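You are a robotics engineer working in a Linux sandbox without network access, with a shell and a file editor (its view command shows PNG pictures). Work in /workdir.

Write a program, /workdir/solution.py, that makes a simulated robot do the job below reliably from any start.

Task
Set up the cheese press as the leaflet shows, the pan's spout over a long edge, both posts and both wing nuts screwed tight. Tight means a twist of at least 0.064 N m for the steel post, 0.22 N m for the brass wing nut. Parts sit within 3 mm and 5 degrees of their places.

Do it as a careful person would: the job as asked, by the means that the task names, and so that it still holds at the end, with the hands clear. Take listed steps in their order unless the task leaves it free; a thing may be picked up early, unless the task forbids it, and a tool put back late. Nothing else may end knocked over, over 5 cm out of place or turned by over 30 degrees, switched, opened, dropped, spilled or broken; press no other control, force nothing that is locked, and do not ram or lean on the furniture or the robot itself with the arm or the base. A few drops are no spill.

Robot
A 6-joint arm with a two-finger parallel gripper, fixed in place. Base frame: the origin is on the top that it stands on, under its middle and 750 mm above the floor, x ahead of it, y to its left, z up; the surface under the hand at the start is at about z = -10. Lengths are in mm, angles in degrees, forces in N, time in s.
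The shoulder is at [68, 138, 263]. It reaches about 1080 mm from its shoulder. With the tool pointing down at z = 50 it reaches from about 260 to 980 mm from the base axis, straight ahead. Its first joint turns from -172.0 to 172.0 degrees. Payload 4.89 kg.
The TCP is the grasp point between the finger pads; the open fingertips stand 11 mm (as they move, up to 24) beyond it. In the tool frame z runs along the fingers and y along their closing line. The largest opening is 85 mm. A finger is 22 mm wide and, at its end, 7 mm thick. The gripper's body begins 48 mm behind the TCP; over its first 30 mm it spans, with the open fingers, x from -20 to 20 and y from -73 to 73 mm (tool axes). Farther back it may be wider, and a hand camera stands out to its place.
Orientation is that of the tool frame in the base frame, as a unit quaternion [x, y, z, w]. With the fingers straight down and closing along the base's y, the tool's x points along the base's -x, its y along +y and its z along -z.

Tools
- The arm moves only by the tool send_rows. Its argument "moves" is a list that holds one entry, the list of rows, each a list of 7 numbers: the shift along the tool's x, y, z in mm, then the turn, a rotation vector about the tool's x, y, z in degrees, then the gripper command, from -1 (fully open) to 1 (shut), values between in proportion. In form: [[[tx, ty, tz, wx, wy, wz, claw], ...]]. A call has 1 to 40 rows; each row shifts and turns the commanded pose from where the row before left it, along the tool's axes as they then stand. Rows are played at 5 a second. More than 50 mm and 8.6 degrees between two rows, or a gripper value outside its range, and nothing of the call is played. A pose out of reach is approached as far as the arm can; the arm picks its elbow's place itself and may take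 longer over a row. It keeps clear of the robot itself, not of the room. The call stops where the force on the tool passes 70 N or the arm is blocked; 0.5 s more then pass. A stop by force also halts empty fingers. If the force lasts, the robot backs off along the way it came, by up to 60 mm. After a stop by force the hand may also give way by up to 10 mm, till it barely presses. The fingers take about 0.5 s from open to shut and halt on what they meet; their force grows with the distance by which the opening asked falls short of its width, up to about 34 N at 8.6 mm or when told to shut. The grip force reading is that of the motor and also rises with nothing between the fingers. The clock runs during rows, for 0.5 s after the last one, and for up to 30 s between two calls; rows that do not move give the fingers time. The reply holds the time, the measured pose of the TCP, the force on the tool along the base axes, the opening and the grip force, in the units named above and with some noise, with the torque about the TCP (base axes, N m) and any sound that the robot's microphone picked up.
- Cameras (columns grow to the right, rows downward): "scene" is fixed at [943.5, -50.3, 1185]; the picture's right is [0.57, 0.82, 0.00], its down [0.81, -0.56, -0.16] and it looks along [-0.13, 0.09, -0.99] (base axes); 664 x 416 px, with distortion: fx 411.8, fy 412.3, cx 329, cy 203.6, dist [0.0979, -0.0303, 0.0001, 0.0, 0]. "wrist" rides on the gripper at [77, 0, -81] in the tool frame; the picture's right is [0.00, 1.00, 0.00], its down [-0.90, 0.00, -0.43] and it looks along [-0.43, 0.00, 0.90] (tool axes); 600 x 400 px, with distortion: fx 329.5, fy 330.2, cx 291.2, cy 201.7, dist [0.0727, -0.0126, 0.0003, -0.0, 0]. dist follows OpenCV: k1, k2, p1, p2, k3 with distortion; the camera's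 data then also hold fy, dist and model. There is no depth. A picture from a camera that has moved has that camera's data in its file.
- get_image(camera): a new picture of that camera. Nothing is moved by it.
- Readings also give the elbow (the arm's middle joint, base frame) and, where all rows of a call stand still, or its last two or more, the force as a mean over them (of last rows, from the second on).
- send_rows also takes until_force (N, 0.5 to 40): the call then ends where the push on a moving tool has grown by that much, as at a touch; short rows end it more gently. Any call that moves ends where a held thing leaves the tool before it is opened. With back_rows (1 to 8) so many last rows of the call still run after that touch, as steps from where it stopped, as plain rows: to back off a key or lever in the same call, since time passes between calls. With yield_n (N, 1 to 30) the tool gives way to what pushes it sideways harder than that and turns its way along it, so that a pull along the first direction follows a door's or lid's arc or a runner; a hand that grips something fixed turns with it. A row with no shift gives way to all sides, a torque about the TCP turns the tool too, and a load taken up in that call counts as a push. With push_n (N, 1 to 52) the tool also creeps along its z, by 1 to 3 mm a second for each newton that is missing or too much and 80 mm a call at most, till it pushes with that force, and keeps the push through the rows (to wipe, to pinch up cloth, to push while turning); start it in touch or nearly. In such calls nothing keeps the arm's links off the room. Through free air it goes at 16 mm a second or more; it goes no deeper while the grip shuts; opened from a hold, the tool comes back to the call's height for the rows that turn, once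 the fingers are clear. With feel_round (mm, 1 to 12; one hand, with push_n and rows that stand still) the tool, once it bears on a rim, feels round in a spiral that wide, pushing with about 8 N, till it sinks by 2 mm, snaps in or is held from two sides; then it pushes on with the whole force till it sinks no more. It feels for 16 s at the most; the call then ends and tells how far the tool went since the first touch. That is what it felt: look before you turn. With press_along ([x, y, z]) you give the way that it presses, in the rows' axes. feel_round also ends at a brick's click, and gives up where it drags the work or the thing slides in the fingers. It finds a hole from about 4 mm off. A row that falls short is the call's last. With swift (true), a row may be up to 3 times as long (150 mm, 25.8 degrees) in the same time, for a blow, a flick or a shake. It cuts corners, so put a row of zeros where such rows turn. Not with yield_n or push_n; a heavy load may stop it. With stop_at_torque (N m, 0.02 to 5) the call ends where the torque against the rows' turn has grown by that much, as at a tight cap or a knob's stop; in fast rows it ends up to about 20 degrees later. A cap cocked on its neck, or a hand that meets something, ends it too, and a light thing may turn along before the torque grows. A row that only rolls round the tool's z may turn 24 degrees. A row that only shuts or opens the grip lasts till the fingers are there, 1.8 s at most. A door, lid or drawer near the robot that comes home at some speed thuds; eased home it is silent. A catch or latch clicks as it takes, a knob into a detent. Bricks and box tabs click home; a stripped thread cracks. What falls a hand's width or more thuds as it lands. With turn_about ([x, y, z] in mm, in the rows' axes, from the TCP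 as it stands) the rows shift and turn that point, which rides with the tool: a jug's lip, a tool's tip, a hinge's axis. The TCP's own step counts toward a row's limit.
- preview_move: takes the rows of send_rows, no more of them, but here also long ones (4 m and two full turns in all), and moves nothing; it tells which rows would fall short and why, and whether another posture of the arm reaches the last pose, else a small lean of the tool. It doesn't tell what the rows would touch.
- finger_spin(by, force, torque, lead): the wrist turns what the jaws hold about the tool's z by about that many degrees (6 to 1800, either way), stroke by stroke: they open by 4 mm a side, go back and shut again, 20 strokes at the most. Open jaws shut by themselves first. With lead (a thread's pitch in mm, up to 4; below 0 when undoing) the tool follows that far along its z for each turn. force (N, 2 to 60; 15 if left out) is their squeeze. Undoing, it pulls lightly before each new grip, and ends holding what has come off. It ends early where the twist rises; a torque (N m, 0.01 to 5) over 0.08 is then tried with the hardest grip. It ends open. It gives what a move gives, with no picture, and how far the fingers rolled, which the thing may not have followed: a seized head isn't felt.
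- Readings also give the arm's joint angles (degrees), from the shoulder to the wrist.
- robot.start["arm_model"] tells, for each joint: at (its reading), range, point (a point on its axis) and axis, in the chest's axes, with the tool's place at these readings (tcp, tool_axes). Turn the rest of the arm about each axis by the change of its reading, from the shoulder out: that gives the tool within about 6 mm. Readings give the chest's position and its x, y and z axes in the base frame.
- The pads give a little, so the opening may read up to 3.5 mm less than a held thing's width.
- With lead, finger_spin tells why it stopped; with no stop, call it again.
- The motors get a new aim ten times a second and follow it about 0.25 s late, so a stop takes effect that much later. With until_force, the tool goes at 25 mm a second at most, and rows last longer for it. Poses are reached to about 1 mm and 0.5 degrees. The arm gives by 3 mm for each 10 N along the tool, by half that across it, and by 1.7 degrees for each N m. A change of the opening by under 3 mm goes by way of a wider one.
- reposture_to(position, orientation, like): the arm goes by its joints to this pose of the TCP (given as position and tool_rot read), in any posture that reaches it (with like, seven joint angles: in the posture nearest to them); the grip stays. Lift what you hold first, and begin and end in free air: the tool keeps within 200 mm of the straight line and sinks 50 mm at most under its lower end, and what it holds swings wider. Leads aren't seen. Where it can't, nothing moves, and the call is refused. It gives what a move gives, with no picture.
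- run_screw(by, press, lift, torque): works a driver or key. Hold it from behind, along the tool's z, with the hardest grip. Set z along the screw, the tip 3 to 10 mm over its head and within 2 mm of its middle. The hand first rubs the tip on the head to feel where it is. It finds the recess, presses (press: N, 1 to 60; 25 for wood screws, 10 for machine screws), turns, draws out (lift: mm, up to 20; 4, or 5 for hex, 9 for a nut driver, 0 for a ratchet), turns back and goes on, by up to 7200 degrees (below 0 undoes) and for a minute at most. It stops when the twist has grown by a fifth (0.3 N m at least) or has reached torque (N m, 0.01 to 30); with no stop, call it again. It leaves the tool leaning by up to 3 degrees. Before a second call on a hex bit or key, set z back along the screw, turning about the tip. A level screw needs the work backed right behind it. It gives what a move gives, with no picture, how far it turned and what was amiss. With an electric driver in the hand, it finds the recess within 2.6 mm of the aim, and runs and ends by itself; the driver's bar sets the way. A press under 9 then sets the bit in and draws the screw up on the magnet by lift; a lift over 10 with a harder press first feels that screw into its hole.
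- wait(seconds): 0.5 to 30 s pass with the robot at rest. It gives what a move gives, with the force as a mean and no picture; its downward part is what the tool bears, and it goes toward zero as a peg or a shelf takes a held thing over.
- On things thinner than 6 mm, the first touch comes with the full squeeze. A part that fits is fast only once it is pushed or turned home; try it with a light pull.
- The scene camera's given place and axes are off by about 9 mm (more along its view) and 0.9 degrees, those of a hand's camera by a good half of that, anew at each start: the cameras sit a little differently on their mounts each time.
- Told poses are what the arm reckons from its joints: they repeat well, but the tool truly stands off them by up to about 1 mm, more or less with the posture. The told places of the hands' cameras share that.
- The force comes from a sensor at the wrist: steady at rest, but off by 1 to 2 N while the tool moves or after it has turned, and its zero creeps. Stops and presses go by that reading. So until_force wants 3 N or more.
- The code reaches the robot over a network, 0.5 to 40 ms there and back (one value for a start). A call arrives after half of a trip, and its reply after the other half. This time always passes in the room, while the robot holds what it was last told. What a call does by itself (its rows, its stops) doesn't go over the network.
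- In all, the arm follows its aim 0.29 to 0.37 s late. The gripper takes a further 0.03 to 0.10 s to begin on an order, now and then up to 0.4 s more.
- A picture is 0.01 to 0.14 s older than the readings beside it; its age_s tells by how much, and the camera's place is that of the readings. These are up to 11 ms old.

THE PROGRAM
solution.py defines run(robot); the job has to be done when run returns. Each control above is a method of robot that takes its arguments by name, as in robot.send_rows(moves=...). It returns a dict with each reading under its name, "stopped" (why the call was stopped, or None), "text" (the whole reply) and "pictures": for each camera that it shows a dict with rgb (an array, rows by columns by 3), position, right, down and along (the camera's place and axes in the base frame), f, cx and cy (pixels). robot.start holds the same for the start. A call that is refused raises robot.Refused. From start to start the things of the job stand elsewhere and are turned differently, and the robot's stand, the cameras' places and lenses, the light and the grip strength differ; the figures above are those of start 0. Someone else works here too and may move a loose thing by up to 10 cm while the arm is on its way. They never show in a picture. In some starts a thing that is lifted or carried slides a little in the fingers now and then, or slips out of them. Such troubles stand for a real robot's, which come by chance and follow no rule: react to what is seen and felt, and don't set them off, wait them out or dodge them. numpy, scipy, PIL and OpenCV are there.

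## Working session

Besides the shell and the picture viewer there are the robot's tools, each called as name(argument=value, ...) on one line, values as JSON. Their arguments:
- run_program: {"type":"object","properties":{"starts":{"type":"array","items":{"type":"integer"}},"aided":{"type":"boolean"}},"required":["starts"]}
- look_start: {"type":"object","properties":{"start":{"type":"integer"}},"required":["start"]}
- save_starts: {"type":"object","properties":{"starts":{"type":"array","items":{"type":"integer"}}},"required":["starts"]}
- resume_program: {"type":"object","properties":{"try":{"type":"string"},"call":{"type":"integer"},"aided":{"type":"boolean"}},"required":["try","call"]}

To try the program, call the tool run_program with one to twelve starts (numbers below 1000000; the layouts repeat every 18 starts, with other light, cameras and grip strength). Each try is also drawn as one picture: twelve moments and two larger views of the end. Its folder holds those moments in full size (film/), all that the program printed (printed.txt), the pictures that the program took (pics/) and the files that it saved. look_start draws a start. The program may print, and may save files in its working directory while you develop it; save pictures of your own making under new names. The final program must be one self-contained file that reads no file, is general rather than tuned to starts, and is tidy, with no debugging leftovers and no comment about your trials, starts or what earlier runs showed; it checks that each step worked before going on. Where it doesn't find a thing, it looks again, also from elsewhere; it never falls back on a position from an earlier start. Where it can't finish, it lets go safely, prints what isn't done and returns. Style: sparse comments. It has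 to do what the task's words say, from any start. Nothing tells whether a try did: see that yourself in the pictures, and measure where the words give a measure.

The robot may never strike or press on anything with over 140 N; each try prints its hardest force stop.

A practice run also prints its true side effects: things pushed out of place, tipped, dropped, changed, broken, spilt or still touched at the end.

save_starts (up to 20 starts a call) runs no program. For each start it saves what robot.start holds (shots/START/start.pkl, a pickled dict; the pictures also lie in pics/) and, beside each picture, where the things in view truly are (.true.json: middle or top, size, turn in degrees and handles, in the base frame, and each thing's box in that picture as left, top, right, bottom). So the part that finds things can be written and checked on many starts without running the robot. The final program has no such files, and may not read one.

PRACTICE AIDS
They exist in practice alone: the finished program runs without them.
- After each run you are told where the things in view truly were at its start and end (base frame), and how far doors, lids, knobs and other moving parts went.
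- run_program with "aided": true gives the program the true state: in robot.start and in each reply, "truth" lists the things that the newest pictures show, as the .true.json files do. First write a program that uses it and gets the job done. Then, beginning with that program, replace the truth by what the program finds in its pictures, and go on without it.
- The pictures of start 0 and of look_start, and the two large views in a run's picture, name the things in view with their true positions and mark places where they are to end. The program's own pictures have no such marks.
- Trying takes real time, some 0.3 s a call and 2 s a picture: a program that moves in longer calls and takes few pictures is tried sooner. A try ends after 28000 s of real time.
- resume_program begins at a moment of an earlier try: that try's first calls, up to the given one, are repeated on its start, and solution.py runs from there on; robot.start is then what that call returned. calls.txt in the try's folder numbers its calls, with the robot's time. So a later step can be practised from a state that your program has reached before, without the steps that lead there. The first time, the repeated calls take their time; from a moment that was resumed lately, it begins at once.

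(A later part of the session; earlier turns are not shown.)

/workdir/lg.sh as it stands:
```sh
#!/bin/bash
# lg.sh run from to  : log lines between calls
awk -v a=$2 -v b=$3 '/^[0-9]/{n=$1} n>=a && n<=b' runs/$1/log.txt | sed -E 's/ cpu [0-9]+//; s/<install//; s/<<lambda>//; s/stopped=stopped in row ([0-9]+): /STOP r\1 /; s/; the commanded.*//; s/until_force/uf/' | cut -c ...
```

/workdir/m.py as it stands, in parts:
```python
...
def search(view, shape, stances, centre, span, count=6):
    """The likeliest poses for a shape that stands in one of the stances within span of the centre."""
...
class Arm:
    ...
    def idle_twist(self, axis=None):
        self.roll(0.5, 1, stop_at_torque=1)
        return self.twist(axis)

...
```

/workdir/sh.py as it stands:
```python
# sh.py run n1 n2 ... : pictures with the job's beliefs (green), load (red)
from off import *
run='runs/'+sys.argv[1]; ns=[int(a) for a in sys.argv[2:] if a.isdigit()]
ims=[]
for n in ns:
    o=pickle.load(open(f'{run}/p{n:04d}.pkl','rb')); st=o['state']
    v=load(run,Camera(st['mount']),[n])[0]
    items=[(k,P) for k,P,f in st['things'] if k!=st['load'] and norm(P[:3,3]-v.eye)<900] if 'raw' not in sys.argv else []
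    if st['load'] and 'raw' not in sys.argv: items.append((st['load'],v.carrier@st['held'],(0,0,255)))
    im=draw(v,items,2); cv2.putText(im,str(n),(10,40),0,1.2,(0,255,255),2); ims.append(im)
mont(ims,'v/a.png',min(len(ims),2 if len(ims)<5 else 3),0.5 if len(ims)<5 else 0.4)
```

```bash
cd /workdir && grep -B1 "aim_wings" runs/020_start115/log.txt | grep PIC | awk '{printf "%s ", $1}'; echo; grep "## inspect" runs/020_start115/log.txt | cut -c1-120
```

```text
482 492 511 525 540 554 568 583 597 613 627 643 657 671 686 700 715 729 746 767 798 830 899 966 1117 1268 1419 1570 1721 1872 2011 2060 2196 2317 2447 2580 2728 2858 2988 3118 3249 3384 3514 3648 3780 3801 
  ## inspect post 0.45/1.00 off [-0.3 -0.3 -4.3]  True  cpu 53
  ## inspect post 0.50/1.00 off [-0.1 -0.  -4. ]  True  cpu 57
  ## inspect pan 0.48/1.00 off [-1.   0.1  1.3]  True [np.float64(0.0)] cpu 62
  ## inspect mold 0.73/1.00 off [-0.1  0.5  0.5]  True  cpu 69
  ## inspect follower 0.41/0.68 off [0.3 0.5 0.4]  True  cpu 96
  ## inspect pusher 0.67/1.00 off [ 0.2 -0.4 -0.6]  True  cpu 100
  ## inspect bar 0.70/0.88 off [-0.4  0.1  0.5]  True  cpu 104
  ## inspect spring 0.58/0.87 off [-0.5 -0.  -0.1]  True  cpu 109
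  ## inspect spring 0.54/0.86 off [-1.1  0.1  0.7]  True  cpu 112
  ## inspect yoke 0.61/0.91 off [ 0.  -0.5 -0.6]  True  cpu 115
  ## inspect washer 0.77/0.85 off [-1.  -0.4  0.2]  True  cpu 118
  ## inspect washer 0.73/0.85 off [-0.7 -0.1  0.2]  True  cpu 121
  ## inspect nut 0.61/0.96 off [-0.2 -0.2  0.5]  True  cpu 125
  ## inspect nut 0.57/0.96 off [-0.1 -0.2 -0. ]  True  cpu 128
```

```bash
cd /workdir && ./lg.sh 020_start115 700 1000 200 | grep -v "twist<turn_until" | sed -E 's/ F \[/ [/; s/stop_at_torque/sat/; s/<screw_nut//; s/<tighten_nuts//' | cut -c1-135 | head -120
```

```text
700 PIC wrist screw_nut<retry
  ## aim_wings 0.54/0.82 was 0.27/0.80 d -12 
701 1445.2 roll [696.6 151.8 216.4] [-2.0 -8.7 -0.8] tz -0.24 o 58.1 j6 -81.3 
702 1446.0 probe<settle uf=8 [696.8 151.7 214.2] [0.3 0.1 0.3] tz 0.01 o 58.1 j6 -80.8 
703 1446.8 roll<idle_twist sat=1 [696.7 151.9 214.3] [-0.2 0.1 0.0] tz 0.01 o 58.1 j6 -80.3 
704 1447.8 twist<idle_twist seconds=0.5 [696.7 151.9 214.2] [-0.25 0.02 -0.11] tz 0.0 o 58.1 j6 -80.3 
705 1448.8 twist<idle_twist seconds=0.5 [696.7 151.9 214.3] [-0.26 0.09 -0.09] tz 0.0 o 58.1 j6 -80.3 
706 1450.0 grip [696.8 151.9 214.5] [-0.36 0.05 0.17] tz 0.01 o 18.9 j6 -80.3 
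707 1460.2 roll<turn_until sat=0.217 [696.6 151.9 214.0] [1.8 5.7 0.2] tz 0.15 o 18.9 j6 37.4 
708 1465.0 roll<turn_until sat=0.217 [696.7 152.0 214.2] [0.6 2.5 0.7] tz 0.08 o 18.4 j6 99.2 
711 1467.8 roll<turn_until sat=1 [696.7 152.0 214.1] [-0.3 -0.1 0.3] tz 0.02 o 18.4 j6 100.1 
714 1470.9 grip [696.7 152.0 214.1] [-0.02 -0.08 0.18] tz -0.02 o 58.1 j6 100.1 
715 PIC wrist screw_nut<retry
  ## aim_wings 0.59/0.81 was 0.35/0.79 d -11 
716 1474.0 roll [696.9 152.1 214.0] [-1.9 -8.7 -1.0] tz -0.25 o 58.1 j6 -92.8 
717 1474.8 roll<idle_twist sat=1 [696.9 152.1 214.0] [0.1 0.4 -0.1] tz 0.03 o 58.1 j6 -92.2 
718 1475.8 twist<idle_twist seconds=0.5 [696.9 152.1 214.0] [-0.02 0.2 0.15] tz 0.03 o 58.1 j6 -92.2 
719 1476.8 twist<idle_twist seconds=0.5 [696.9 152.1 214.0] [-0.05 0.16 0.13] tz 0.03 o 58.1 j6 -92.2 
720 1478.0 grip [696.8 152.1 214.3] [-0.25 0.18 0.52] tz 0.0 o 18.9 j6 -92.2 
721 1489.4 roll<turn_until sat=0.217 [697.2 151.7 214.3] [1.6 5.1 0.2] tz 0.16 o 18.4 j6 25.8 
722 1495.4 roll<turn_until sat=0.217 [696.7 151.5 214.0] [0.7 3.0 0.6] tz 0.11 o 18.4 j6 87.8 
725 1498.3 roll<turn_until sat=1 [696.7 151.5 214.1] [0.0 0.1 0.0] tz 0.02 o 18.4 j6 88.4 
728 1502.3 grip [696.9 151.5 214.2] [-0.1 -0.14 -0.24] tz 0.03 o 58.1 j6 88.4 
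729 PIC wrist screw_nut<retry
  ## aim_wings 0.60/0.81 was 0.28/0.79 d -13 
730 1505.3 roll [697.1 151.5 214.2] [-2.3 -9.4 -0.9] tz -0.21 o 58.1 j6 -106.1 
731 1506.1 roll<idle_twist sat=1 [697.1 151.5 214.2] [0.1 0.3 0.2] tz -0.01 o 58.1 j6 -105.4 
732 1507.1 twist<idle_twist seconds=0.5 [697.2 151.5 214.2] [0.04 -0.01 0.09] tz -0.01 o 58.1 j6 -105.4 
733 1508.2 twist<idle_twist seconds=0.5 [697.2 151.5 214.2] [0.04 -0.07 0.07] tz -0.02 o 58.1 j6 -105.4 
734 1509.2 grip [697.0 151.4 214.4] [-0.51 -0.35 0.4] tz 0.0 o 18.9 j6 -105.4 
735 1520.2 roll<turn_until sat=0.217 [696.5 152.1 214.1] [0.9 5.5 0.6] tz 0.13 o 18.4 j6 12.7 
736 1523.4 roll<turn_until sat=0.217 [696.7 152.1 214.1] [0.7 1.0 0.3] tz 0.14 o 19.2 j6 42.6 STOP r12 the torque grew by the amount as
739 1526.3 roll<turn_until sat=1 [696.7 152.1 214.1] [0.3 -0.4 0.3] tz 0.22 o 19.2 j6 42.7 
742 1529.1 roll<turn_until sat=1 [696.7 152.1 214.1] [0.3 -0.1 0.2] tz 0.33 o 19.2 j6 43.1 
745 1532.3 grip [696.7 152.1 214.1] [0.03 -0.15 0.33] tz 0.0 o 58.3 j6 43.7 
746 PIC wrist screw_nut<retry
  ## aim_wings 0.55/0.77 was 0.22/0.75 d -33 
747 1534.6 follow<withdraw [696.4 151.9 260.1] [0.2 -0.1 -0.5] tz -0.01 o 58.3 j6 43.7 
748 1537.0 follow<go [564.9 14.6 270.3] [-0.2 -1.0 0.3] tz -0.05 o 58.3 j6 3.1 
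749 PIC wrist screw_nut<retry
  ## track_bed False 0.76/0.43 d [-0.6 -0. ] -0.05 
  ## aim_wings 0.61/0.96 was 0.61/0.96 d 0 
750 1538.6 follow<go [565.0 14.9 265.8] [-0.3 -1.2 0.4] tz -0.02 o 58.3 j6 3.0 
751 1541.0 probe uf=7 [565.3 14.9 224.9] [-0.1 0.0 -0.1] tz 0.0 o 58.3 j6 3.2 
752 1541.8 probe<settle uf=8 [565.3 14.9 225.0] [0.1 0.2 -0.1] tz -0.02 o 58.3 j6 2.7 
753 1542.6 probe<settle uf=8 [564.0 14.3 225.2] [0.2 0.2 0.1] tz 0.03 o 58.3 j6 2.6 
754 1543.4 roll [564.0 14.4 225.2] [0.0 0.2 0.0] tz 0.03 o 58.3 j6 3.1 
755 1544.2 roll<idle_twist sat=1 [564.0 14.4 225.1] [0.0 -0.2 -0.2] tz -0.01 o 58.3 j6 3.6 
756 1545.2 twist<idle_twist seconds=0.5 [564.0 14.4 225.1] [0.0 -0.07 -0.06] tz 0.0 o 58.3 j6 3.6 
757 1546.2 twist<idle_twist seconds=0.5 [564.0 14.4 225.1] [0.05 -0.03 0.01] tz 0.0 o 58.3 j6 3.6 
758 1547.4 grip [564.5 15.2 225.5] [0.82 2.1 0.34] tz 0.0 o 18.9 j6 3.7 
759 1558.8 roll<turn_until sat=0.217 [564.6 14.9 225.2] [1.0 4.7 0.9] tz 0.12 o 18.9 j6 123.1 
760 1562.8 roll<turn_until sat=0.217 [564.6 15.1 225.2] [0.7 3.1 0.1] tz 0.09 o 18.9 j6 168.4 
763 1566.5 roll<turn_until sat=1 [564.6 15.1 225.2] [0.0 0.7 0.1] tz -0.04 o 18.9 j6 168.0 
766 1570.5 grip [564.5 14.2 226.0] [-0.01 0.3 -0.55] tz -0.01 o 58.3 j6 167.8 
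767 PIC wrist screw_nut<retry
  ## aim_wings 0.61/0.97 was 0.29/0.98 d -30 
768 1573.7 roll [564.6 14.0 225.5] [-1.4 -7.6 -1.0] tz -0.19 o 58.3 j6 -43.5 
769 1574.5 roll<idle_twist sat=1 [564.6 14.0 225.5] [-0.1 0.2 0.1] tz -0.01 o 58.3 j6 -43.2 
770 1575.6 twist<idle_twist seconds=0.5 [564.6 14.0 225.5] [0.01 0.07 0.04] tz -0.01 o 58.3 j6 -43.2 
771 1576.6 twist<idle_twist seconds=0.5 [564.6 14.0 225.5] [0.02 0.01 0.06] tz -0.02 o 58.3 j6 -43.2 
772 1577.8 grip [563.7 14.4 225.6] [-0.96 0.15 0.56] tz -0.02 o 18.9 j6 -43.2 
773 1587.4 roll<turn_until sat=0.217 [564.8 15.4 225.1] [1.5 4.7 0.5] tz 0.1 o 18.9 j6 39.1 STOP r29 the torque grew by the amount aske
776 1590.2 roll<turn_until sat=1 [564.8 15.5 225.1] [0.1 0.4 0.2] tz 0.02 o 18.9 j6 39.5 
779 1593.1 roll<turn_until sat=1 [564.8 15.5 225.1] [0.1 0.3 0.2] tz 0.04 o 18.9 j6 40.4 
782 1595.9 roll<turn_until sat=1 [564.8 15.6 225.1] [0.1 0.2 0.0] tz 0.06 o 18.9 j6 41.4 
785 1598.7 roll<turn_until sat=1 [564.9 15.6 225.1] [0.1 -0.2 -0.1] tz 0.07 o 18.9 j6 42.3 
788 1601.5 roll<turn_until sat=1 [564.9 15.6 225.1] [-0.1 0.2 0.1] tz 0.08 o 18.9 j6 43.0 
791 1612.2 roll<turn_until sat=0.217 [565.2 15.6 224.8] [1.7 3.0 0.8] tz 0.12 o 18.9 j6 136.7 
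794 1615.0 roll<turn_until sat=1 [565.0 15.6 224.8] [3.5 -0.6 0.2] tz 0.06 o 18.9 j6 137.1 
797 1618.0 grip [565.0 15.5 224.7] [0.89 -0.15 -0.17] tz 0.0 o 58.3 j6 137.6 
798 PIC wrist screw_nut<retry
  ## aim_wings 0.57/0.97 was 0.23/0.98 d -33 
799 1621.2 roll [565.0 15.3 225.1] [-1.8 -8.9 -1.6] tz -0.24 o 58.3 j6 -75.7 
800 1622.0 probe<settle uf=8 [565.0 15.0 223.9] [0.8 0.3 -0.1] tz 0.01 o 58.3 j6 -75.2 
801 1622.7 roll<idle_twist sat=1 [564.6 14.0 223.9] [0.0 0.2 -0.2] tz 0.01 o 58.3 j6 -74.8 
802 1623.8 twist<idle_twist seconds=0.5 [564.6 13.9 223.9] [-0.19 0.22 0.03] tz 0.02 o 58.3 j6 -74.8 
803 1624.8 twist<idle_twist seconds=0.5 [564.6 13.9 223.9] [-0.22 0.16 -0.03] tz 0.02 o 58.3 j6 -74.8 
804 1625.8 grip [564.6 14.0 224.2] [-0.52 0.08 0.23] tz 0.02 o 18.9 j6 -74.8 
805 1635.7 roll<turn_until sat=0.217 [564.1 15.4 223.6] [0.4 5.7 0.7] tz 0.05 o 18.9 j6 12.3 STOP r32 the torque grew by the amount ask
808 1638.5 roll<turn_until sat=1 [564.1 15.4 223.6] [0.0 0.0 0.3] tz 0.02 o 18.9 j6 13.2 
811 1641.4 roll<turn_until sat=1 [564.2 15.4 223.6] [0.1 0.4 0.0] tz 0.06 o 18.9 j6 14.1 
814 1644.2 roll<turn_until sat=1 [564.2 15.4 223.6] [0.4 -0.1 0.3] tz 0.04 o 18.9 j6 15.2 
817 1647.0 roll<turn_until sat=1 [564.2 15.4 223.6] [0.1 0.3 -0.1] tz 0.09 o 18.9 j6 15.9 
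820 1649.8 roll<turn_until sat=1 [564.3 15.4 223.6] [0.4 0.0 -0.5] tz 0.05 o 18.9 j6 16.9 
823 1661.2 roll<turn_until sat=0.217 [564.8 15.5 223.7] [4.7 2.7 0.3] tz 0.17 o 19.2 j6 105.3 
826 1664.1 roll<turn_until sat=1 [564.8 15.5 223.7] [3.6 -0.9 0.3] tz 0.08 o 19.2 j6 106.1 
829 1667.1 grip [564.6 15.7 224.3] [0.58 0.16 0.08] tz 0.0 o 58.3 j6 106.2 
830 PIC wrist screw_nut<retry
  ## aim_wings 0.57/0.97 was 0.27/0.98 d -31 
831 1670.1 roll [564.6 15.1 224.3] [-2.3 -9.5 -1.4] tz -0.26 o 58.3 j6 -106.6 
832 1670.9 probe<settle uf=8 [564.5 15.2 222.7] [0.0 -0.1 -0.1] tz 0.0 o 58.3 j6 -106.3 
833 1671.7 probe<settle uf=8 [564.4 15.3 222.7] [0.0 -0.1 -0.3] tz 0.02 o 58.3 j6 -106.4 
834 1672.5 roll<idle_twist sat=1 [564.4 15.3 222.7] [0.1 0.2 0.1] tz 0.01 o 58.3 j6 -105.8 
835 1673.5 twist<idle_twist seconds=0.5 [564.4 15.3 222.7] [0.03 0.18 0.06] tz 0.01 o 58.3 j6 -105.9 
836 1674.5 twist<idle_twist seconds=0.5 [564.4 15.3 222.7] [-0.03 0.24 0.07] tz 0.0 o 58.3 j6 -105.9 
837 1675.7 grip [564.8 15.0 223.0] [0.89 1.27 0.08] tz -0.02 o 18.9 j6 -105.9 
838 1683.0 roll<turn_until sat=0.217 [564.7 15.2 222.7] [0.5 3.4 0.7] tz 0.04 o 18.9 j6 -39.7 STOP r24 the torque grew by the amount as
841 1685.8 roll<turn_until sat=1 [564.7 15.2 222.7] [-0.1 -0.1 0.0] tz 0.05 o 18.9 j6 -39.1 
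844 1688.7 roll<turn_until sat=1 [564.8 15.2 222.7] [0.3 0.3 0.3] tz 0.07 o 18.9 j6 -38.2 
847 1691.5 roll<turn_until sat=1 [564.8 15.2 222.7] [-0.2 -0.1 -0.1] tz 0.08 o 18.9 j6 -37.5 
850 1694.3 roll<turn_until sat=1 [564.8 15.2 222.7] [0.2 -0.1 0.0] tz 0.05 o 18.9 j6 -36.5 
853 1697.1 roll<turn_until sat=1 [564.8 15.2 222.7] [0.3 0.1 0.5] tz 0.05 o 18.9 j6 -35.6 
856 1703.4 roll<turn_until sat=0.217 [564.9 15.4 222.6] [0.3 2.3 0.5] tz 0.01 o 18.9 j6 -3.8 STOP r13 the torque grew by the amount ask
859 1706.2 roll<turn_until sat=1 [564.9 15.4 222.6] [0.8 0.2 0.2] tz 0.06 o 18.9 j6 -2.9 
862 1709.0 roll<turn_until sat=1 [564.9 15.4 222.6] [0.0 -0.3 0.2] tz 0.06 o 18.9 j6 -2.0 
865 1711.8 roll<turn_until sat=1 [564.9 15.4 222.6] [0.2 -0.1 0.2] tz 0.06 o 18.9 j6 -1.2 
868 1714.7 roll<turn_until sat=1 [565.0 15.4 222.6] [-0.4 -0.3 0.2] tz 0.07 o 18.9 j6 -0.2 
871 1717.5 roll<turn_until sat=1 [565.0 15.4 222.6] [0.0 -0.1 0.2] tz 0.08 o 18.9 j6 0.5 
874 1726.8 roll<turn_until sat=0.217 [564.9 15.3 222.4] [0.4 2.5 0.3] tz 0.05 o 18.9 j6 54.2 STOP r20 the torque grew by the amount ask
877 1729.6 roll<turn_until sat=1 [564.9 15.3 222.4] [0.2 0.1 0.1] tz 0.03 o 18.9 j6 55.1 
880 1732.5 roll<turn_until sat=1 [564.9 15.3 222.4] [-0.3 0.1 -0.3] tz 0.06 o 18.9 j6 56.0 
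883 1735.3 roll<turn_until sat=1 [564.8 15.3 222.4] [0.1 0.1 0.1] tz 0.1 o 18.9 j6 56.6 
886 1738.1 roll<turn_until sat=1 [564.9 15.3 222.4] [0.1 0.2 0.0] tz 0.08 o 18.9 j6 57.6 
889 1741.0 roll<turn_until sat=1 [564.8 15.3 222.4] [0.4 -0.2 0.0] tz 0.09 o 18.9 j6 58.3 
892 1745.2 roll<turn_until sat=0.217 [564.9 15.3 222.3] [0.1 0.5 0.5] tz 0.15 o 18.9 j6 74.6 
895 1748.0 roll<turn_until sat=1 [564.9 15.3 222.3] [-0.1 0.2 0.2] tz 0.1 o 18.9 j6 75.8 
898 1751.0 grip [564.9 15.3 222.3] [-0.01 0.02 0.09] tz -0.01 o 58.3 j6 75.9 
899 PIC wrist screw_nut<retry
  ## aim_wings 0.62/0.98 was 0.26/0.98 d -32 
```

```bash
cd /workdir && for s in 108 109 110 111 112 113 114 115 116 117 118 119; do echo $s $(stat -c %y runs/020_start$s/start.pkl | cut -c12-19) $(stat -c %y runs/020_start$s/log.txt | cut -c12-19); done
```

```text
108 10:29:09 11:06:58
109 10:31:31 11:06:18
110 10:29:01 11:05:40
111 10:31:22 11:10:43
112 10:29:17 11:10:48
113 10:29:09 11:12:56
114 10:31:28 11:05:27
115 10:32:25 13:35:32
116 10:32:33 11:13:15
117 10:31:14 11:08:04
118 10:32:34 11:14:19
119 10:32:33 11:09:55
```

```bash
cd /workdir && ./lg.sh 020_start115 395 530 200 | grep -v "twist<" | sed -E 's/ F \[/ [/; s/stop_at_torque/sat/; s/<screw_nut//; s/<tighten_nuts//' | cut -c1-135 | awk '/choose nut/{p=1} p' | grep -v "look\|pick" | head -110
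```

```text
  ## choose nut -1 at [848.  289.7   7.9] lean 0 [ 11.   53.8 -33.8] in 0 w 18.7 c 1
  ## pinpoint nut 0.61/1.00 [848.4 290.    7.9] 
  ## pinpoint nut 0.70/1.00 [848.6 290.3   7.9] 
426 903.5 follow<go<place [565.4 15.1 267.6] [1.2 4.0 -0.4] tz 0.08 o 18.9 j6 30.4 
427 PIC wrist sight<place
  ## track_load nut 0.57/0.80 slid 0.57/0.80 d [-0.2  0.  -0.2] [ 0.1 -0.   0. ] 
  ## track_bed False 0.70/0.38 d [ 0.2 -0. ] -0.24 
428 906.4 probe<place uf=5 [565.4 14.9 245.7] [-0.1 -0.4 0.0] tz 0.0 o 18.9 j6 30.6 
429 907.4 probe<lower<enter uf=4 [564.5 15.0 242.4] [0.0 -0.2 -0.5] tz 0.03 o 18.9 j6 30.6 
  ## lower False to 17.5 [-0.4  0.3 17.2] tilt 0.3
430 908.4 probe<lower<enter uf=4 [565.5 14.9 240.2] [0.0 0.6 -0.4] tz -0.04 o 18.9 j6 30.6 
  ## lower False to 15.0 [ 0.6  0.2 15. ] tilt 0.3
431 909.4 probe<lower<enter uf=4 [564.2 14.0 237.8] [0.0 0.0 -0.1] tz 0.0 o 18.9 j6 30.5 
  ## lower False to 12.5 [-0.7 -0.7 12.6] tilt 0.3
432 910.6 probe<lower<enter uf=3 [564.0 13.9 236.1] [-0.3 0.0 0.2] tz 0.01 o 18.9 j6 30.5 STOP r4 the force on the tool changed by as m
  ## lower True to 4.5 [-0.9 -0.8 10.9] tilt 0.3
  ## enter False [-0.9 -0.8 10.9]
433 911.5 follow<place [564.2 14.1 240.1] [-0.6 -0.3 -0.6] tz -0.01 o 18.9 j6 30.5 
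434 913.2 follow<place [564.4 15.2 254.0] [0.1 -0.5 -1.1] tz 0.01 o 18.9 j6 29.8 
435 PIC wrist sight<place
  ## track_load nut 0.51/0.80 slid 0.51/0.80 d [-0.1 -0.1 -0. ] [ 0.  -0.  -0.1] 
  ## track_bed False 0.74/0.40 d [-0.3  0.4] 0.06 
436 915.3 probe<place uf=5 [564.5 15.1 244.9] [-0.2 0.0 -0.1] tz 0.0 o 18.9 j6 30.4 
437 916.3 probe<lower<enter uf=4 [565.7 13.8 243.6] [-0.2 -0.2 -1.0] tz -0.01 o 18.9 j6 30.2 
  ## lower False to 17.5 [ 0.9 -0.8 18.4] tilt 0.3
438 917.3 probe<lower<enter uf=4 [564.5 15.0 240.2] [0.2 -0.6 0.2] tz 0.01 o 18.9 j6 30.4 
  ## lower False to 15.0 [-0.3  0.4 15. ] tilt 0.3
439 918.3 probe<lower<enter uf=4 [565.2 13.9 237.5] [-0.2 0.2 -0.8] tz 0.0 o 18.9 j6 30.3 
  ## lower False to 12.5 [ 0.4 -0.7 12.3] tilt 0.3
440 920.5 probe<lower<enter uf=3 [564.9 14.1 229.8] [0.0 -0.2 -0.4] tz 0.0 o 18.9 j6 30.3 
  ## lower False to 4.5 [ 0.1 -0.5  4.6] tilt 0.3
441 922.1 probe<lower<enter uf=4 [565.1 14.7 224.9] [1.7 0.6 0.1] tz 0.0 o 18.9 j6 30.3 STOP r6 the force on the tool changed by as muc
  ## lower True to -7.0 [ 0.3  0.1 -0.3] tilt 0.3
  ## enter True [ 0.3  0.1 -0.3]
442 923.1 grip<release [564.2 14.5 225.0] [0.44 0.52 -0.24] tz 0.01 o 28.9 j6 30.6 
443 925.0 follow<withdraw<inspect [565.0 14.6 271.4] [-0.5 0.5 -0.9] tz 0.0 o 28.9 j6 30.6 
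444 926.3 grip<inspect [565.0 14.6 271.3] [-0.21 0.28 -0.65] tz 0.0 o 85.3 j6 30.6 
  ## track_bed False 0.65/0.56 d [-0.4  0.2] 0.11 
  ## inspect nut 0.61/0.96 off [-0.2 -0.2  0.5]  True 
  ## choose nut 1 at [908.5 350.3   7.9] lean 7 [ 13.   35.2 -31.5] in 7 w 18.7 c 7
  ## pinpoint nut 0.59/1.00 [908.8 350.3   7.9] 
  ## pinpoint nut 0.65/1.00 [908.6 350.4   7.9] 
458 956.1 follow<go<place [693.3 153.1 266.3] [1.3 5.2 0.3] tz 0.02 o 18.9 j6 47.3 
459 PIC wrist sight<place
  ## track_load nut 0.54/0.78 slid 0.55/0.78 d [-0.3 -0.2 -0.2] [-0.1 -0.  -0.1] 
  ## track_bed False 0.61/0.25 d [-0.3 -0.2] 0.17 
460 958.4 probe<place uf=5 [695.0 154.3 246.6] [-0.6 -0.2 0.0] tz 0.03 o 18.9 j6 48.0 
461 959.4 probe<lower<enter uf=4 [694.9 154.3 244.2] [-0.1 0.2 -0.3] tz -0.04 o 18.9 j6 48.0 
  ## lower False to 17.5 [ 0.2 -0.  17.9] tilt 0.2
462 960.4 probe<lower<enter uf=4 [694.9 154.4 241.3] [-0.1 0.1 -0.4] tz 0.02 o 18.9 j6 48.0 
  ## lower False to 15.0 [ 0.2  0.1 15. ] tilt 0.2
463 961.4 probe<lower<enter uf=4 [695.0 154.4 238.7] [0.4 0.2 -0.8] tz -0.02 o 18.9 j6 48.0 
  ## lower False to 12.5 [ 0.3  0.1 12.4] tilt 0.2
464 963.6 probe<lower<enter uf=3 [695.0 154.3 230.1] [0.0 -0.1 0.0] tz 0.01 o 18.9 j6 48.0 
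  ## lower False to 4.5 [ 0.3 -0.   3.8] tilt 0.3
465 965.2 probe<lower<enter uf=4 [694.5 154.2 226.3] [-0.2 -0.4 0.2] tz -0.01 o 18.9 j6 48.0 STOP r5 the force on the tool changed by a
  ## lower True to -7.0 [-0.2 -0.1 -0. ] tilt 0.2
  ## enter True [-0.2 -0.1 -0. ]
466 966.2 grip<release [694.6 154.2 226.2] [0.17 -0.01 0.34] tz -0.02 o 28.9 j6 48.0 
467 967.8 follow<withdraw<inspect [695.3 154.2 271.5] [0.1 0.1 -0.2] tz -0.03 o 28.9 j6 48.0 
468 969.0 grip<inspect [695.3 154.2 271.3] [0.22 -0.01 -0.19] tz -0.02 o 85.3 j6 48.0 
  ## track_bed False 0.64/0.57 d [-0.5 -0.4] 0.08 
  ## inspect nut 0.57/0.96 off [-0.1 -0.2 -0. ]  True 
473 977.0 grip [689.0 151.5 333.7] [-0.38 -2.41 -0.35] tz -0.05 o 58.3 j6 1.4 
474 982.6 follow<go [564.6 15.4 271.3] [-0.9 -8.2 0.0] tz -0.21 o 58.3 j6 -150.0 
475 PIC wrist screw_nut<retry
  ## track_bed False 0.73/0.41 d [-0.5 -0.1] 0.02 
  ## aim_wings 0.60/0.96 was 0.60/0.96 d 0 
476 984.1 follow<go [564.4 14.5 265.6] [-1.1 -8.1 0.2] tz -0.19 o 58.3 j6 -149.6 
477 986.3 probe uf=7 [565.0 14.8 225.7] [-0.2 -0.4 -0.2] tz -0.01 o 58.3 j6 -149.3 
478 987.1 roll [565.0 15.1 225.6] [-0.4 -0.3 -0.5] tz -0.01 o 58.3 j6 -149.3 
479 988.3 grip [565.0 15.1 225.8] [-0.31 -0.11 0.1] tz -0.01 o 18.9 j6 -149.3 
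480 991.4 roll sat=0.2 [565.1 15.2 225.3] [1.6 6.3 0.9] tz 0.11 o 18.9 j6 4.8 STOP r9 the torque grew by the amount asked
481 992.4 grip [565.1 15.2 225.2] [1.46 6.44 0.95] tz 0.15 o 58.3 j6 4.8 
482 PIC wrist screw_nut<retry
  ## aim_wings 0.56/0.98 was 0.56/0.98 d 0 
483 994.8 follow<withdraw [564.9 15.1 270.3] [1.6 5.9 -0.1] tz 0.16 o 58.3 j6 4.8 
484 1000.0 follow<go [697.7 152.0 270.5] [-0.2 -0.3 -0.3] tz 0.0 o 58.3 j6 -134.6 
485 PIC wrist screw_nut<retry
  ## track_bed False 0.71/0.40 d [-0.3 -0.5] 0.06 
  ## aim_wings 0.60/0.96 was 0.60/0.96 d 0 
486 1001.7 follow<go [696.5 152.0 266.4] [0.4 0.0 -0.3] tz 0.01 o 58.3 j6 -134.7 
487 1004.1 probe uf=7 [696.4 152.0 225.2] [0.6 0.1 -0.1] tz -0.01 o 58.3 j6 -134.5 
488 1004.9 roll [696.4 152.0 225.3] [0.0 0.2 0.0] tz -0.01 o 58.3 j6 -134.5 
489 1006.1 grip [696.5 152.1 225.6] [0.22 0.01 0.15] tz -0.02 o 18.9 j6 -134.5 
490 1009.6 roll sat=0.2 [696.9 152.0 224.9] [1.2 6.5 1.0] tz 0.13 o 18.9 j6 22.3 STOP r9 the torque grew by the amount asked
491 1010.6 grip [696.9 152.0 224.9] [1.03 6.5 1.17] tz 0.18 o 58.3 j6 22.3 
492 PIC wrist screw_nut<retry
  ## aim_wings 0.64/0.98 was 0.64/0.98 d 0 
493 1013.0 follow<withdraw [696.7 152.1 270.7] [1.1 6.6 0.5] tz 0.17 o 58.3 j6 22.3 
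494 1018.8 follow<go [697.0 152.2 270.4] [-0.3 -0.4 -0.1] tz 0.01 o 58.3 j6 -157.9 
495 PIC wrist screw_nut<retry
  ## track_bed False 0.74/0.44 d [-0.2 -0.3] 0.02 
  ## aim_wings 0.62/0.96 was 0.62/0.96 d 0 
496 1020.7 follow<go [697.1 152.2 265.1] [-0.5 -0.3 0.6] tz 0.0 o 58.3 j6 -157.9 
497 1022.9 probe uf=7 [696.6 152.3 225.2] [0.0 -0.1 0.0] tz -0.01 o 58.3 j6 -158.1 
498 1023.7 roll [696.6 152.3 225.4] [0.3 -0.1 -0.1] tz 0.0 o 58.3 j6 -158.1 
502 1027.5 grip [696.6 152.2 225.7] [-0.23 -0.44 0.51] tz 0.01 o 18.9 j6 -157.6 
503 1037.3 roll<turn_until sat=0.217 [696.7 152.1 225.2] [1.2 3.6 0.3] tz 0.1 o 18.9 j6 -39.8 
504 1042.9 roll<turn_until sat=0.217 [696.6 152.0 224.9] [0.6 3.1 0.3] tz 0.1 o 18.9 j6 22.5 
507 1045.8 roll<turn_until sat=1 [696.6 152.0 225.0] [0.7 -0.2 -2.4] tz 0.01 o 18.9 j6 22.9 
510 1049.6 grip [696.5 151.9 225.8] [0.02 -0.05 -0.62] tz 0.0 o 58.3 j6 23.4 
511 PIC wrist screw_nut<retry
  ## aim_wings 0.62/0.98 was 0.62/0.98 d 0 
512 1052.3 roll [696.8 152.1 225.7] [-1.7 -6.5 -0.5] tz -0.2 o 58.3 j6 -159.3 
516 1056.2 grip [696.9 151.9 225.6] [0.02 -0.28 0.37] tz 0.0 o 18.9 j6 -158.7 
517 1065.6 roll<turn_until sat=0.217 [696.6 151.8 225.1] [0.6 3.9 0.5] tz 0.13 o 18.9 j6 -41.0 
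518 1071.6 roll<turn_until sat=0.217 [696.4 152.1 224.8] [1.1 3.1 -2.1] tz 0.1 o 18.9 j6 21.1 
521 1074.4 roll<turn_until sat=1 [696.5 152.1 225.0] [-0.3 0.4 -2.9] tz 0.02 o 18.9 j6 22.1 
524 1078.3 grip [696.7 152.1 225.1] [-0.1 0.25 -1.02] tz 0.01 o 58.3 j6 22.1 
```

```bash
cd /workdir && cat > tw.py <<'EOF'
import sys,re
run,a,b=sys.argv[1],int(sys.argv[2]),int(sys.argv[3]); every=int(sys.argv[4]) if len(sys.argv)>4 else 1
out=[];k=0
for l in open(f'runs/{run}/log.txt'):
    w=l.split()
    if w[0].isdigit():
        n=int(w[0])
        if not a<=n<=b or w[1]=='PIC': continue
        z=re.search(r'\[(.*?)\]',l).group(1).split()[2]; tz=w[w.index('tz')+1]; j=float(w[w.index('j6')+1]); o=w[w.index('o')+1]
        if w[2].startswith('twist<turn_until'):
            k+=1
            if k%(2*every)==0: out.append(f'{j:.0f}:{tz}')
        elif w[2].startswith('grip<screw_nut') and float(o)<40: out.append(f'\n{n} z{z} j{j:.0f} |')
        elif w[2].startswith('roll') and 'stop_at_torque=0.' in l: out.append(f'>{j:.0f}({tz} o{o})'+'!'*('stopped' in l))
    elif a<=n<=b and w[1]=='aim_wings': out.append('d'+w[6])
    elif a<=n<=b and (w[0]=='!!' or w[1]=='inspect'): out.append('\n'+l.strip()[:90])
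print(' '.join(out))
EOF
python3 tw.py 020_start115 900 3846 8; python3 tw.py 020_start111 560 823
```

```text
904 z222.3 j-137 | >-98(0.05 o18.9)! >-34(0.1 o18.9)! -34:0.05 >-4(0.08 o18.9)! -1:0.08 >43(0.04 o18.9)! d-33 
971 z221.7 j12 | >46(0.02 o18.9)! 48:0.06 >54(0.0 o18.9)! 58:0.06 >62(0.03 o18.9)! >86(0.0 o18.9)! 87:0.06 >94(0.03 o18.9)! 96:0.06 >144(0.06 o18.9)! 148:0.08 >151(-0.02 o18.9)! >158(0.01 o18.9)! 159:0.06 d-28 
1122 z221.3 j-50 | >-17(0.05 o18.9)! -14:0.04 >-5(0.08 o18.9)! -1:0.07 >1(-0.01 o18.9)! >8(0.07 o18.9)! 9:0.06 >14(0.03 o18.9)! 17:0.05 >26(0.03 o18.9)! 30:0.07 >38(0.13 o18.9)! >51(0.03 o18.9)! 52:0.05 d-27 
1273 z220.8 j-158 | >-124(0.04 o18.9)! -122:0.06 >-118(-0.01 o18.9)! -114:0.1 >-112(-0.01 o18.9)! >-105(-0.02 o18.9)! -104:0.05 >-97(0.02 o18.9)! -95:0.07 >-92(-0.02 o18.9)! -88:0.09 >-86(-0.02 o18.9)! >-80(0.01 o18.9)! -79:0.07 d-27 
1424 z220.2 j-108 | >-74(-0.03 o18.9)! -72:0.08 >-68(-0.06 o18.9)! -64:0.07 >-57(0.02 o18.9)! >-49(-0.03 o18.9)! -48:0.07 >-43(-0.04 o18.9)! -40:0.09 >-35(-0.04 o18.9)! -31:0.09 >-29(-0.07 o18.9)! >-23(-0.04 o18.9)! -22:0.09 d-27 
1575 z219.8 j-52 | >-19(0.01 o18.9)! -17:0.07 >-12(-0.04 o18.9)! -8:0.06 >-6(-0.03 o18.9)! >-0(-0.05 o18.9)! 0:0.07 >5(-0.03 o18.9)! 7:0.1 >10(-0.03 o18.9)! 14:0.1 >16(-0.09 o18.9)! >23(-0.04 o18.9)! 24:0.05 d-27 
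1726 z219.7 j-6 | >28(0.0 o18.9)! 30:0.04 >34(-0.01 o18.9)! 38:0.06 >40(-0.06 o18.9)! >45(-0.06 o18.9)! 46:0.06 >52(-0.04 o18.9)! 54:0.08 >58(-0.05 o18.9)! 62:0.08 >64(-0.03 o18.9)! >69(-0.04 o18.9)! 70:0.08 d-31 
1877 z219.0 j-140 | >-107(-0.02 o18.9)! -105:0.08 >-102(-0.01 o18.9)! -98:0.09 >-97(-0.01 o18.9)! >-92(-0.03 o18.9)! -92:0.06 >-87(-0.06 o18.9)! -85:0.08 >-82(-0.02 o18.9)! -79:0.08 >-8(0.19 o18.9)! >43(0.26 o19.2) 43:0.12 d-28 
2016 z218.0 j10 | >44(0.03 o18.9)! >138(0.04 o18.9)! 138:0.08 >168(0.22 o19.2) d-31 
2065 z218.1 j-45 | >-12(0.0 o18.9)! -11:0.1 >28(0.09 o18.9)! 29:0.15 34:0.13 39:0.11 43:0.13 >77(-0.03 o18.9)! 79:0.12 d-30 
2201 z218.2 j-133 | >-100(0.02 o18.9)! >-51(0.08 o18.9)! -51:0.11 >-22(0.01 o18.9)! -20:0.13 >-2(0.1 o18.9)! 0:0.13 >23(0.05 o18.9)! >36(0.13 o18.9)! 36:0.14 >49(0.28 o19.2) d-29 
2322 z217.1 j-164 | >-131(0.04 o18.9)! -131:0.07 -127:0.14 -122:0.15 -118:0.15 -114:0.14 -110:0.15 d-28 
2452 z216.8 j-144 | >-110(0.01 o18.9)! >-103(-0.02 o18.9)! -102:0.14 -97:0.17 -93:0.17 -88:0.18 -84:0.17 d-27 
2585 z216.6 j-117 | >-83(-0.03 o18.9)! -80:0.15 >-75(0.09 o18.9)! >-64(0.08 o19.2)! -64:0.14 -59:0.18 >-48(0.14 o19.2)! >-43(0.05 o18.9)! -43:0.05 >-36(0.11 o18.9)! -35:0.13 >-32(0.06 o18.9)! -29:0.14 d-27 
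2733 z216.3 j-62 | >-29(0.1 o18.9)! -25:0.17 -21:0.18 -17:0.19 -13:0.17 -8:0.19 d-28 
2863 z216.1 j-42 | >-8(0.06 o18.9)! -5:0.15 -1:0.15 3:0.15 8:0.16 12:0.15 d-28 
2993 z216.2 j-21 | >12(0.1 o18.9)! 14:0.13 18:0.2 22:0.18 26:0.17 30:0.18 d-28 
3124 z215.7 j-3 | >30(0.12 o19.2)! 32:0.19 36:0.18 39:0.16 43:0.17 47:0.16 d-29 
3256 z216.1 j-164 | >-133(0.02 o19.2)! -131:0.14 -127:0.15 -123:0.19 >-120(-0.03 o18.9)! -117:0.18 -113:0.17 d0 
3389 z215.6 j-116 | >-110(-0.02 o18.9)! -110:-0.02 -106:0.16 -102:0.2 -98:0.19 -95:0.19 -91:0.17 d2 
3520 z215.8 j-97 | >-91(0.06 o19.2)! >-87(-0.04 o18.9)! -86:0.12 -82:0.19 -78:0.18 -74:0.19 -70:0.18 d0 
3655 z216.1 j-72 | >-69(0.03 o19.2)! -67:0.17 -63:0.19 -59:0.19 -55:0.16 -51:0.19 d3 
3787 z215.1 j-56 | >-49(0.09 o19.2)! d0 d0 
3812 z213.3 j7 | 
!! tightening the nuts: the nut does not come tight d0 
3828 z212.4 j7 | 
!! tightening the nuts: the nut does not come tight d0 
3842 z212.7 j7 | 
!! tightening the nuts: the nut does not come tight 
!! Stopped: tightening the nuts failed 
!! Not done: tightening the nuts cpu 173
d-18 
563 z208.5 j-149 | >32(0.0 o18.2) d-18 
568 z207.8 j15 | >168(0.0 o18.2) d-17 
573 z207.3 j-29 | >151(-0.05 o18.2) d-17 
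578 z207.6 j-46 | >94(0.01 o18.2) d-18 d0 
593 z206.9 j-103 | >16(0.02 o18.2) >78(0.0 o18.6) 78:-0.02 78:0.03 d-21 
607 z206.8 j-122 | >-5(0.03 o18.6) >57(0.01 o18.6) 57:0.01 58:0.05 d-34 
623 z205.2 j-154 | >-36(0.05 o18.6) >26(0.05 o18.6) 26:0.05 26:0.06 d-33 
637 z204.8 j-6 | >87(0.1 o19.4)! 86:0.12 87:0.28 87:0.28 87:0.37 d-34 d0 
663 z207.5 j-159 | >-41(0.09 o19.4) >20(0.1 o19.4) 20:0.08 21:0.09 d-35 
677 z207.0 j-11 | >108(0.09 o19.4) >168(0.15 o19.4) 168:0.12 168:0.09 d-31 
692 z205.1 j-45 | >16(0.16 o19.8)! 16:0.16 17:0.31 d-34 d0 
712 z204.1 j-127 | >-93(0.1 o19.4)! -93:0.11 -93:0.28 -93:0.25 -92:0.34 d-1 
## inspect nut 0.27/0.91 off [  0.    0.9 -10. ]  False  cpu 137 
!! tightening the nuts: a nut is not down on its washer d-34 
744 z204.2 j-127 | >-93(0.12 o19.4)! -93:0.11 -93:0.26 -92:0.35 d-32 d0 
766 z205.3 j-18 | >16(0.14 o19.8)! 16:0.2 17:0.3 17:0.29 17:0.28 17:0.37 d-34 d0 
794 z203.6 j-127 | >-93(0.19 o19.8)! -93:0.17 -93:0.22 -92:0.28 -92:0.28 -92:0.36 d1 
## inspect nut 0.29/0.91 off [-0.1  0.9 -9.7]  True  cpu 141 
## inspect nut 0.56/0.91 off [-0.6  0.6 -8.4]  True  cpu 142 
!! done cpu 142
```

```bash
cd /workdir && cat > sl.py <<'EOF'
import sys,re,glob
for f in sorted(glob.glob('runs/0*/log.txt')):
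    if int(f[5:8])<14: continue
    t0=None;kind='';p0=None
    for l in open(f):
        w=l.split()
        if len(w)<3: continue
        if w[1]=='choose': kind=w[2]
        if w[0].isdigit() and w[1]!='PIC':
            p=[float(x) for x in re.search(r'\[(.*?)\]',l).group(1).split()]
            if w[2].startswith('grip<take<pick'): t0=float(w[1]);p0=p
            if 'held thing left' in l: print(f[5:-8],w[0],kind,w[2][:24],'dt %.1f'%(float(w[1])-t0),'dxy %.0f dz %.0f'%(((p[0]-p0[0])**2+(p[1]-p0[1])**2)**.5,p[2]-p0[2]))
EOF
python3 sl.py; ./lg.sh 020_start111 726 732 | grep "##"; ls runs/020_start111/p07[123]*
```

```text
  ## aim_wings 0.29/0.82 was 0.17/0.79 d -1 
  ## track_bed False 0.62/0.51 d [-0.3  0.1] -0.02 
  ## inspect nut 0.27/0.91 off [  0.    0.9 -10. ]  False 
runs/020_start111/p0726.pkl
runs/020_start111/p0730.pkl
runs/020_start111/p0732.pkl
runs/020_start111/p0734.pkl
runs/020_start111/p0737.pklTraceback (most recent call last):
  File "/workdir/sl.py", line 10, in <module>
    p=[float(x) for x in re.search(r'\[(.*?)\]',l).group(1).split()]
       ~~~~~^^^
ValueError: could not convert string to float: '0.2414974800863284,'
```

```bash
cd /workdir && sed -i "s/if int(f\[5:8\])<14/if int(f[5:8])<15/" sl.py && python3 sl.py; python3 sh.py 020_start111 726 730 732 737
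```

```text
015_start12 255 bar follow<go<place dt 4.8 dxy 6 dz 225
015_start21 300 spring follow<go<place dt 5.6 dxy 66 dz 233
015_start21 338 spring follow<go<place dt 6.6 dxy 129 dz 232
015_start27 498 nut follow<pick<install dt 2.3 dxy 0 dz 30
015_start29 242 bar follow<pick<install dt 2.4 dxy 0 dz 29
017_start1 207 pan follow<go<place dt 5.6 dxy 24 dz 269
017_start1 608 nut follow<go<place dt 6.6 dxy 213 dz 230
017_start41 50 post follow<go<place dt 7.2 dxy 391 dz 99
017_start41 75 post follow<go<place dt 6.3 dxy 164 dz 45
017_start41 375 pusher follow<go<place dt 7.0 dxy 212 dz 248
017_start7 33 post follow<go<place dt 7.8 dxy 450 dz 97
017_start7 363 pusher follow<go<place dt 5.1 dxy 0 dz 241
018_start1 835 spring follow<go<place dt 4.5 dxy 1 dz 222
018_start1 982 yoke follow<go<place dt 3.7 dxy 0 dz 119
018_start1 1113 nut follow<go<place dt 6.5 dxy 161 dz 232
018_start1 1191 nut follow<go<place dt 7.3 dxy 285 dz 232
018_start12 125 post follow<go<place dt 6.5 dxy 217 dz 150
018_start12 263 follower follow<go<place dt 4.0 dxy 1 dz 155
018_start12 756 washer follow<go<place dt 4.4 dxy 1 dz 210
018_start12 779 washer follow<go<place dt 7.2 dxy 271 dz 231
018_start41 354 post follow<go<place dt 4.2 dxy 1 dz 145
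018_start41 539 post follow<go<place dt 5.6 dxy 69 dz 150
018_start6 59 post follow<go<place dt 7.8 dxy 484 dz 98
018_start6 752 mold follow<go<place dt 4.9 dxy 0 dz 247
019_start12 827 pusher follow<go<place dt 5.5 dxy 13 dz 253
019_start12 1287 yoke follow<go<place dt 5.3 dxy 45 dz 225
019_start2 682 spring grip<take<pick dt 0.0 dxy 0 dz 0
019_start6 402 pusher follow<go<place dt 4.7 dxy 0 dz 230
019_start7 73 post follow<go<place dt 5.2 dxy 148 dz 100
019_start7 298 post follow<go<place dt 5.5 dxy 2 dz 138
019_start7 837 washer follow<go<place dt 7.9 dxy 364 dz 225
020_start112 422 nut follow<go<place dt 3.8 dxy 0 dz 137
020_start113 229 pusher follow<go<place dt 7.8 dxy 286 dz 247
020_start116 512 nut follow<go<place dt 4.9 dxy 17 dz 233
020_start116 535 nut follow<go<place dt 4.2 dxy 0 dz 163
020_start118 28 post follow<go<place dt 7.3 dxy 422 dz 100
020_start118 324 spring follow<go<place dt 6.2 dxy 67 dz 232
020_start118 351 spring probe<lift<pick dt 2.6 dxy 0 dz 34
020_start118 498 nut follow<go<place dt 6.0 dxy 78 dz 233
```

View /workdir/v/a.png

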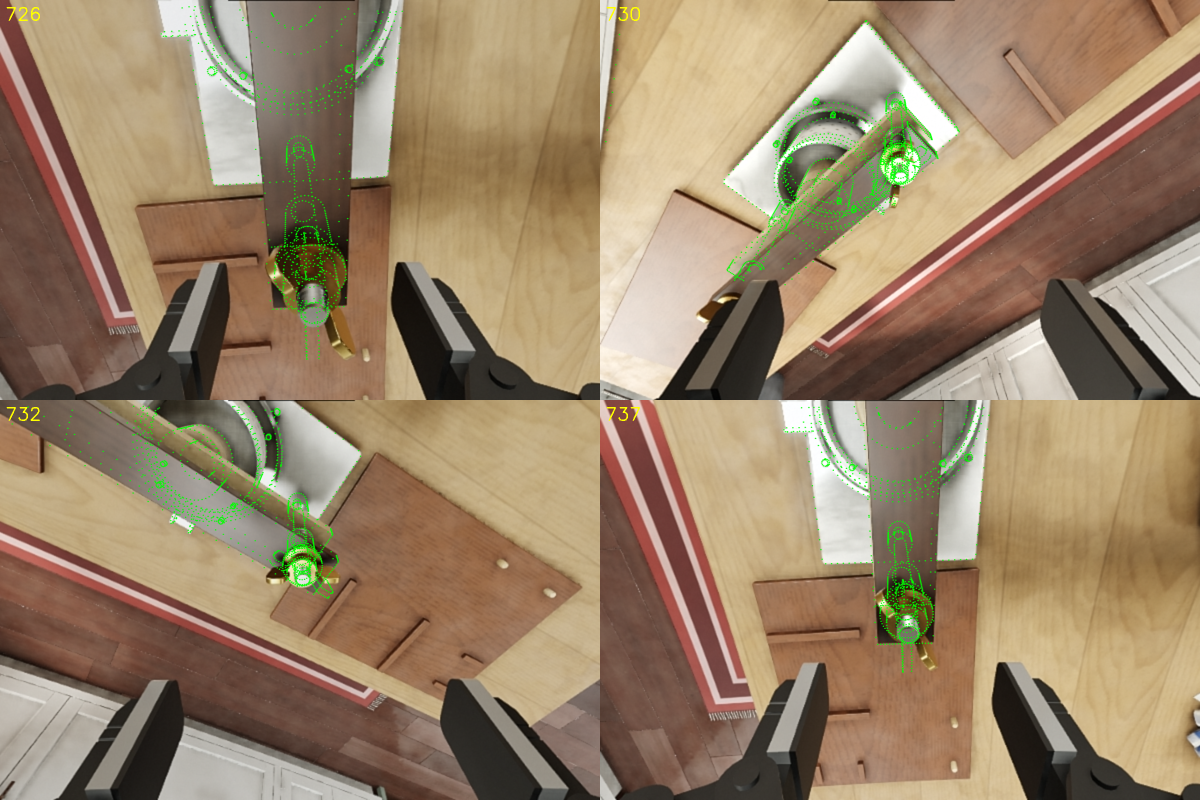

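```bash
cd /workdir && cat > nt.py <<'EOF'
import sys,re,glob
for f in sorted(sum((glob.glob(f'runs/{a}*/log.txt') for a in sys.argv[1:]),[])):
    seq=[];j0=None;cur=None;stops=0;mx=0;low=1
    for l in open(f):
        w=l.split()
        if len(w)<3: continue
        if w[0].isdigit() and w[1]!='PIC':
            j=float(w[w.index('j6')+1]); o=float(w[w.index('o')+1])
            if w[2].startswith('probe<screw_nut'): seq.append(0);cur=None
            if w[2].startswith('grip<screw_nut'):
                if o<40: j0=j
                elif j0 is not None: cur=j-j0;j0=None
            if w[2].startswith('roll<screw_nut') and 'stop_at' in l: stops+='stopped' in l; mx=max(mx,float(w[w.index('tz')+1]))
        elif w[1]=='aim_wings' and cur is not None:
            seq[-1]+=cur+float(w[6]);cur=None;low=min(low,float(w[2][:4]))
    if seq: print(f[5:-8],[round(s/240,1) for s in seq],round(sum(seq)/240,1),'stops',stops,'max tz',mx,'low',low)
EOF
python3 nt.py 017 018 019 020; grep -h -o "heard=[a-z ]*" runs/0[12]*/log.txt | sort | uniq -c
```

```text
017_start12 [0.4, 0.3, 0.1, 0.6, 0.0] 1.4 stops 0 max tz 0.1 low 0.45
017_start27 [0.3, 0.3, 0.2, 0.1, 0.0, -0.0, 0.0] 0.8 stops 0 max tz 0 low 0.51
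017_start41 [0.4, 0.4, 0.1, 0.6, 0.0] 1.5 stops 0 max tz 0.14 low 0.48
017_start7 [0.4, 0.4, 0.1, 0.6, 0.0] 1.4 stops 0 max tz 0.05 low 0.46
018_start12 [8.5, 8.1, 1.4, 0.6, 0.0] 18.6 stops 0 max tz 0.1 low 0.43
019_start12 [8.7, 8.3, 1.3, 0.6, 0.0] 18.9 stops 0 max tz 0.09 low 0.36
020_start108 [8.7, 8.0, 1.4, 0.6, 0.0] 18.7 stops 0 max tz 0.16 low 0.37
020_start109 [8.6, 8.7, 0.8, 0.6, 0.0] 18.7 stops 0 max tz 0.03 low 0.5
020_start110 [8.6, 8.4, 1.4, 0.6, 0.0] 19.0 stops 0 max tz 0.17 low 0.43
020_start111 [7.6, 7.8, 2.1, 1.3, 0.1, 0.0, 0.0, 0.2] 19.3 stops 0 max tz 0.03 low 0.22
020_start112 [7.9, 7.8, 2.1, 1.2, -0.0] 18.9 stops 0 max tz 0.1 low 0.52
020_start114 [8.7, 8.6, 0.9, 0.6, 0.0] 18.8 stops 0 max tz 0 low 0.39
020_start115 [0.6, 0.7, 12.0, 8.5, -0.0, -0.0, 0.0] 21.8 stops 2 max tz 0.13 low 0.19
020_start116 [7.8, 7.8, 2.1, 1.2, 0.0] 18.9 stops 0 max tz 0.11 low 0.5
020_start117 [7.9, 8.0, 1.8, 1.1, 0.0] 18.8 stops 0 max tz 0 low 0.46
020_start118 [7.9, 7.9, 1.9, 1.1, 0.0] 18.8 stops 0 max tz 0.16 low 0.38
020_start119 [8.4, 8.7, 1.0, 0.6, 0.0] 18.6 stops 0 max tz 0.16 low 0.4
     86 heard=thud
      1 heard=thud hardest press of base
```

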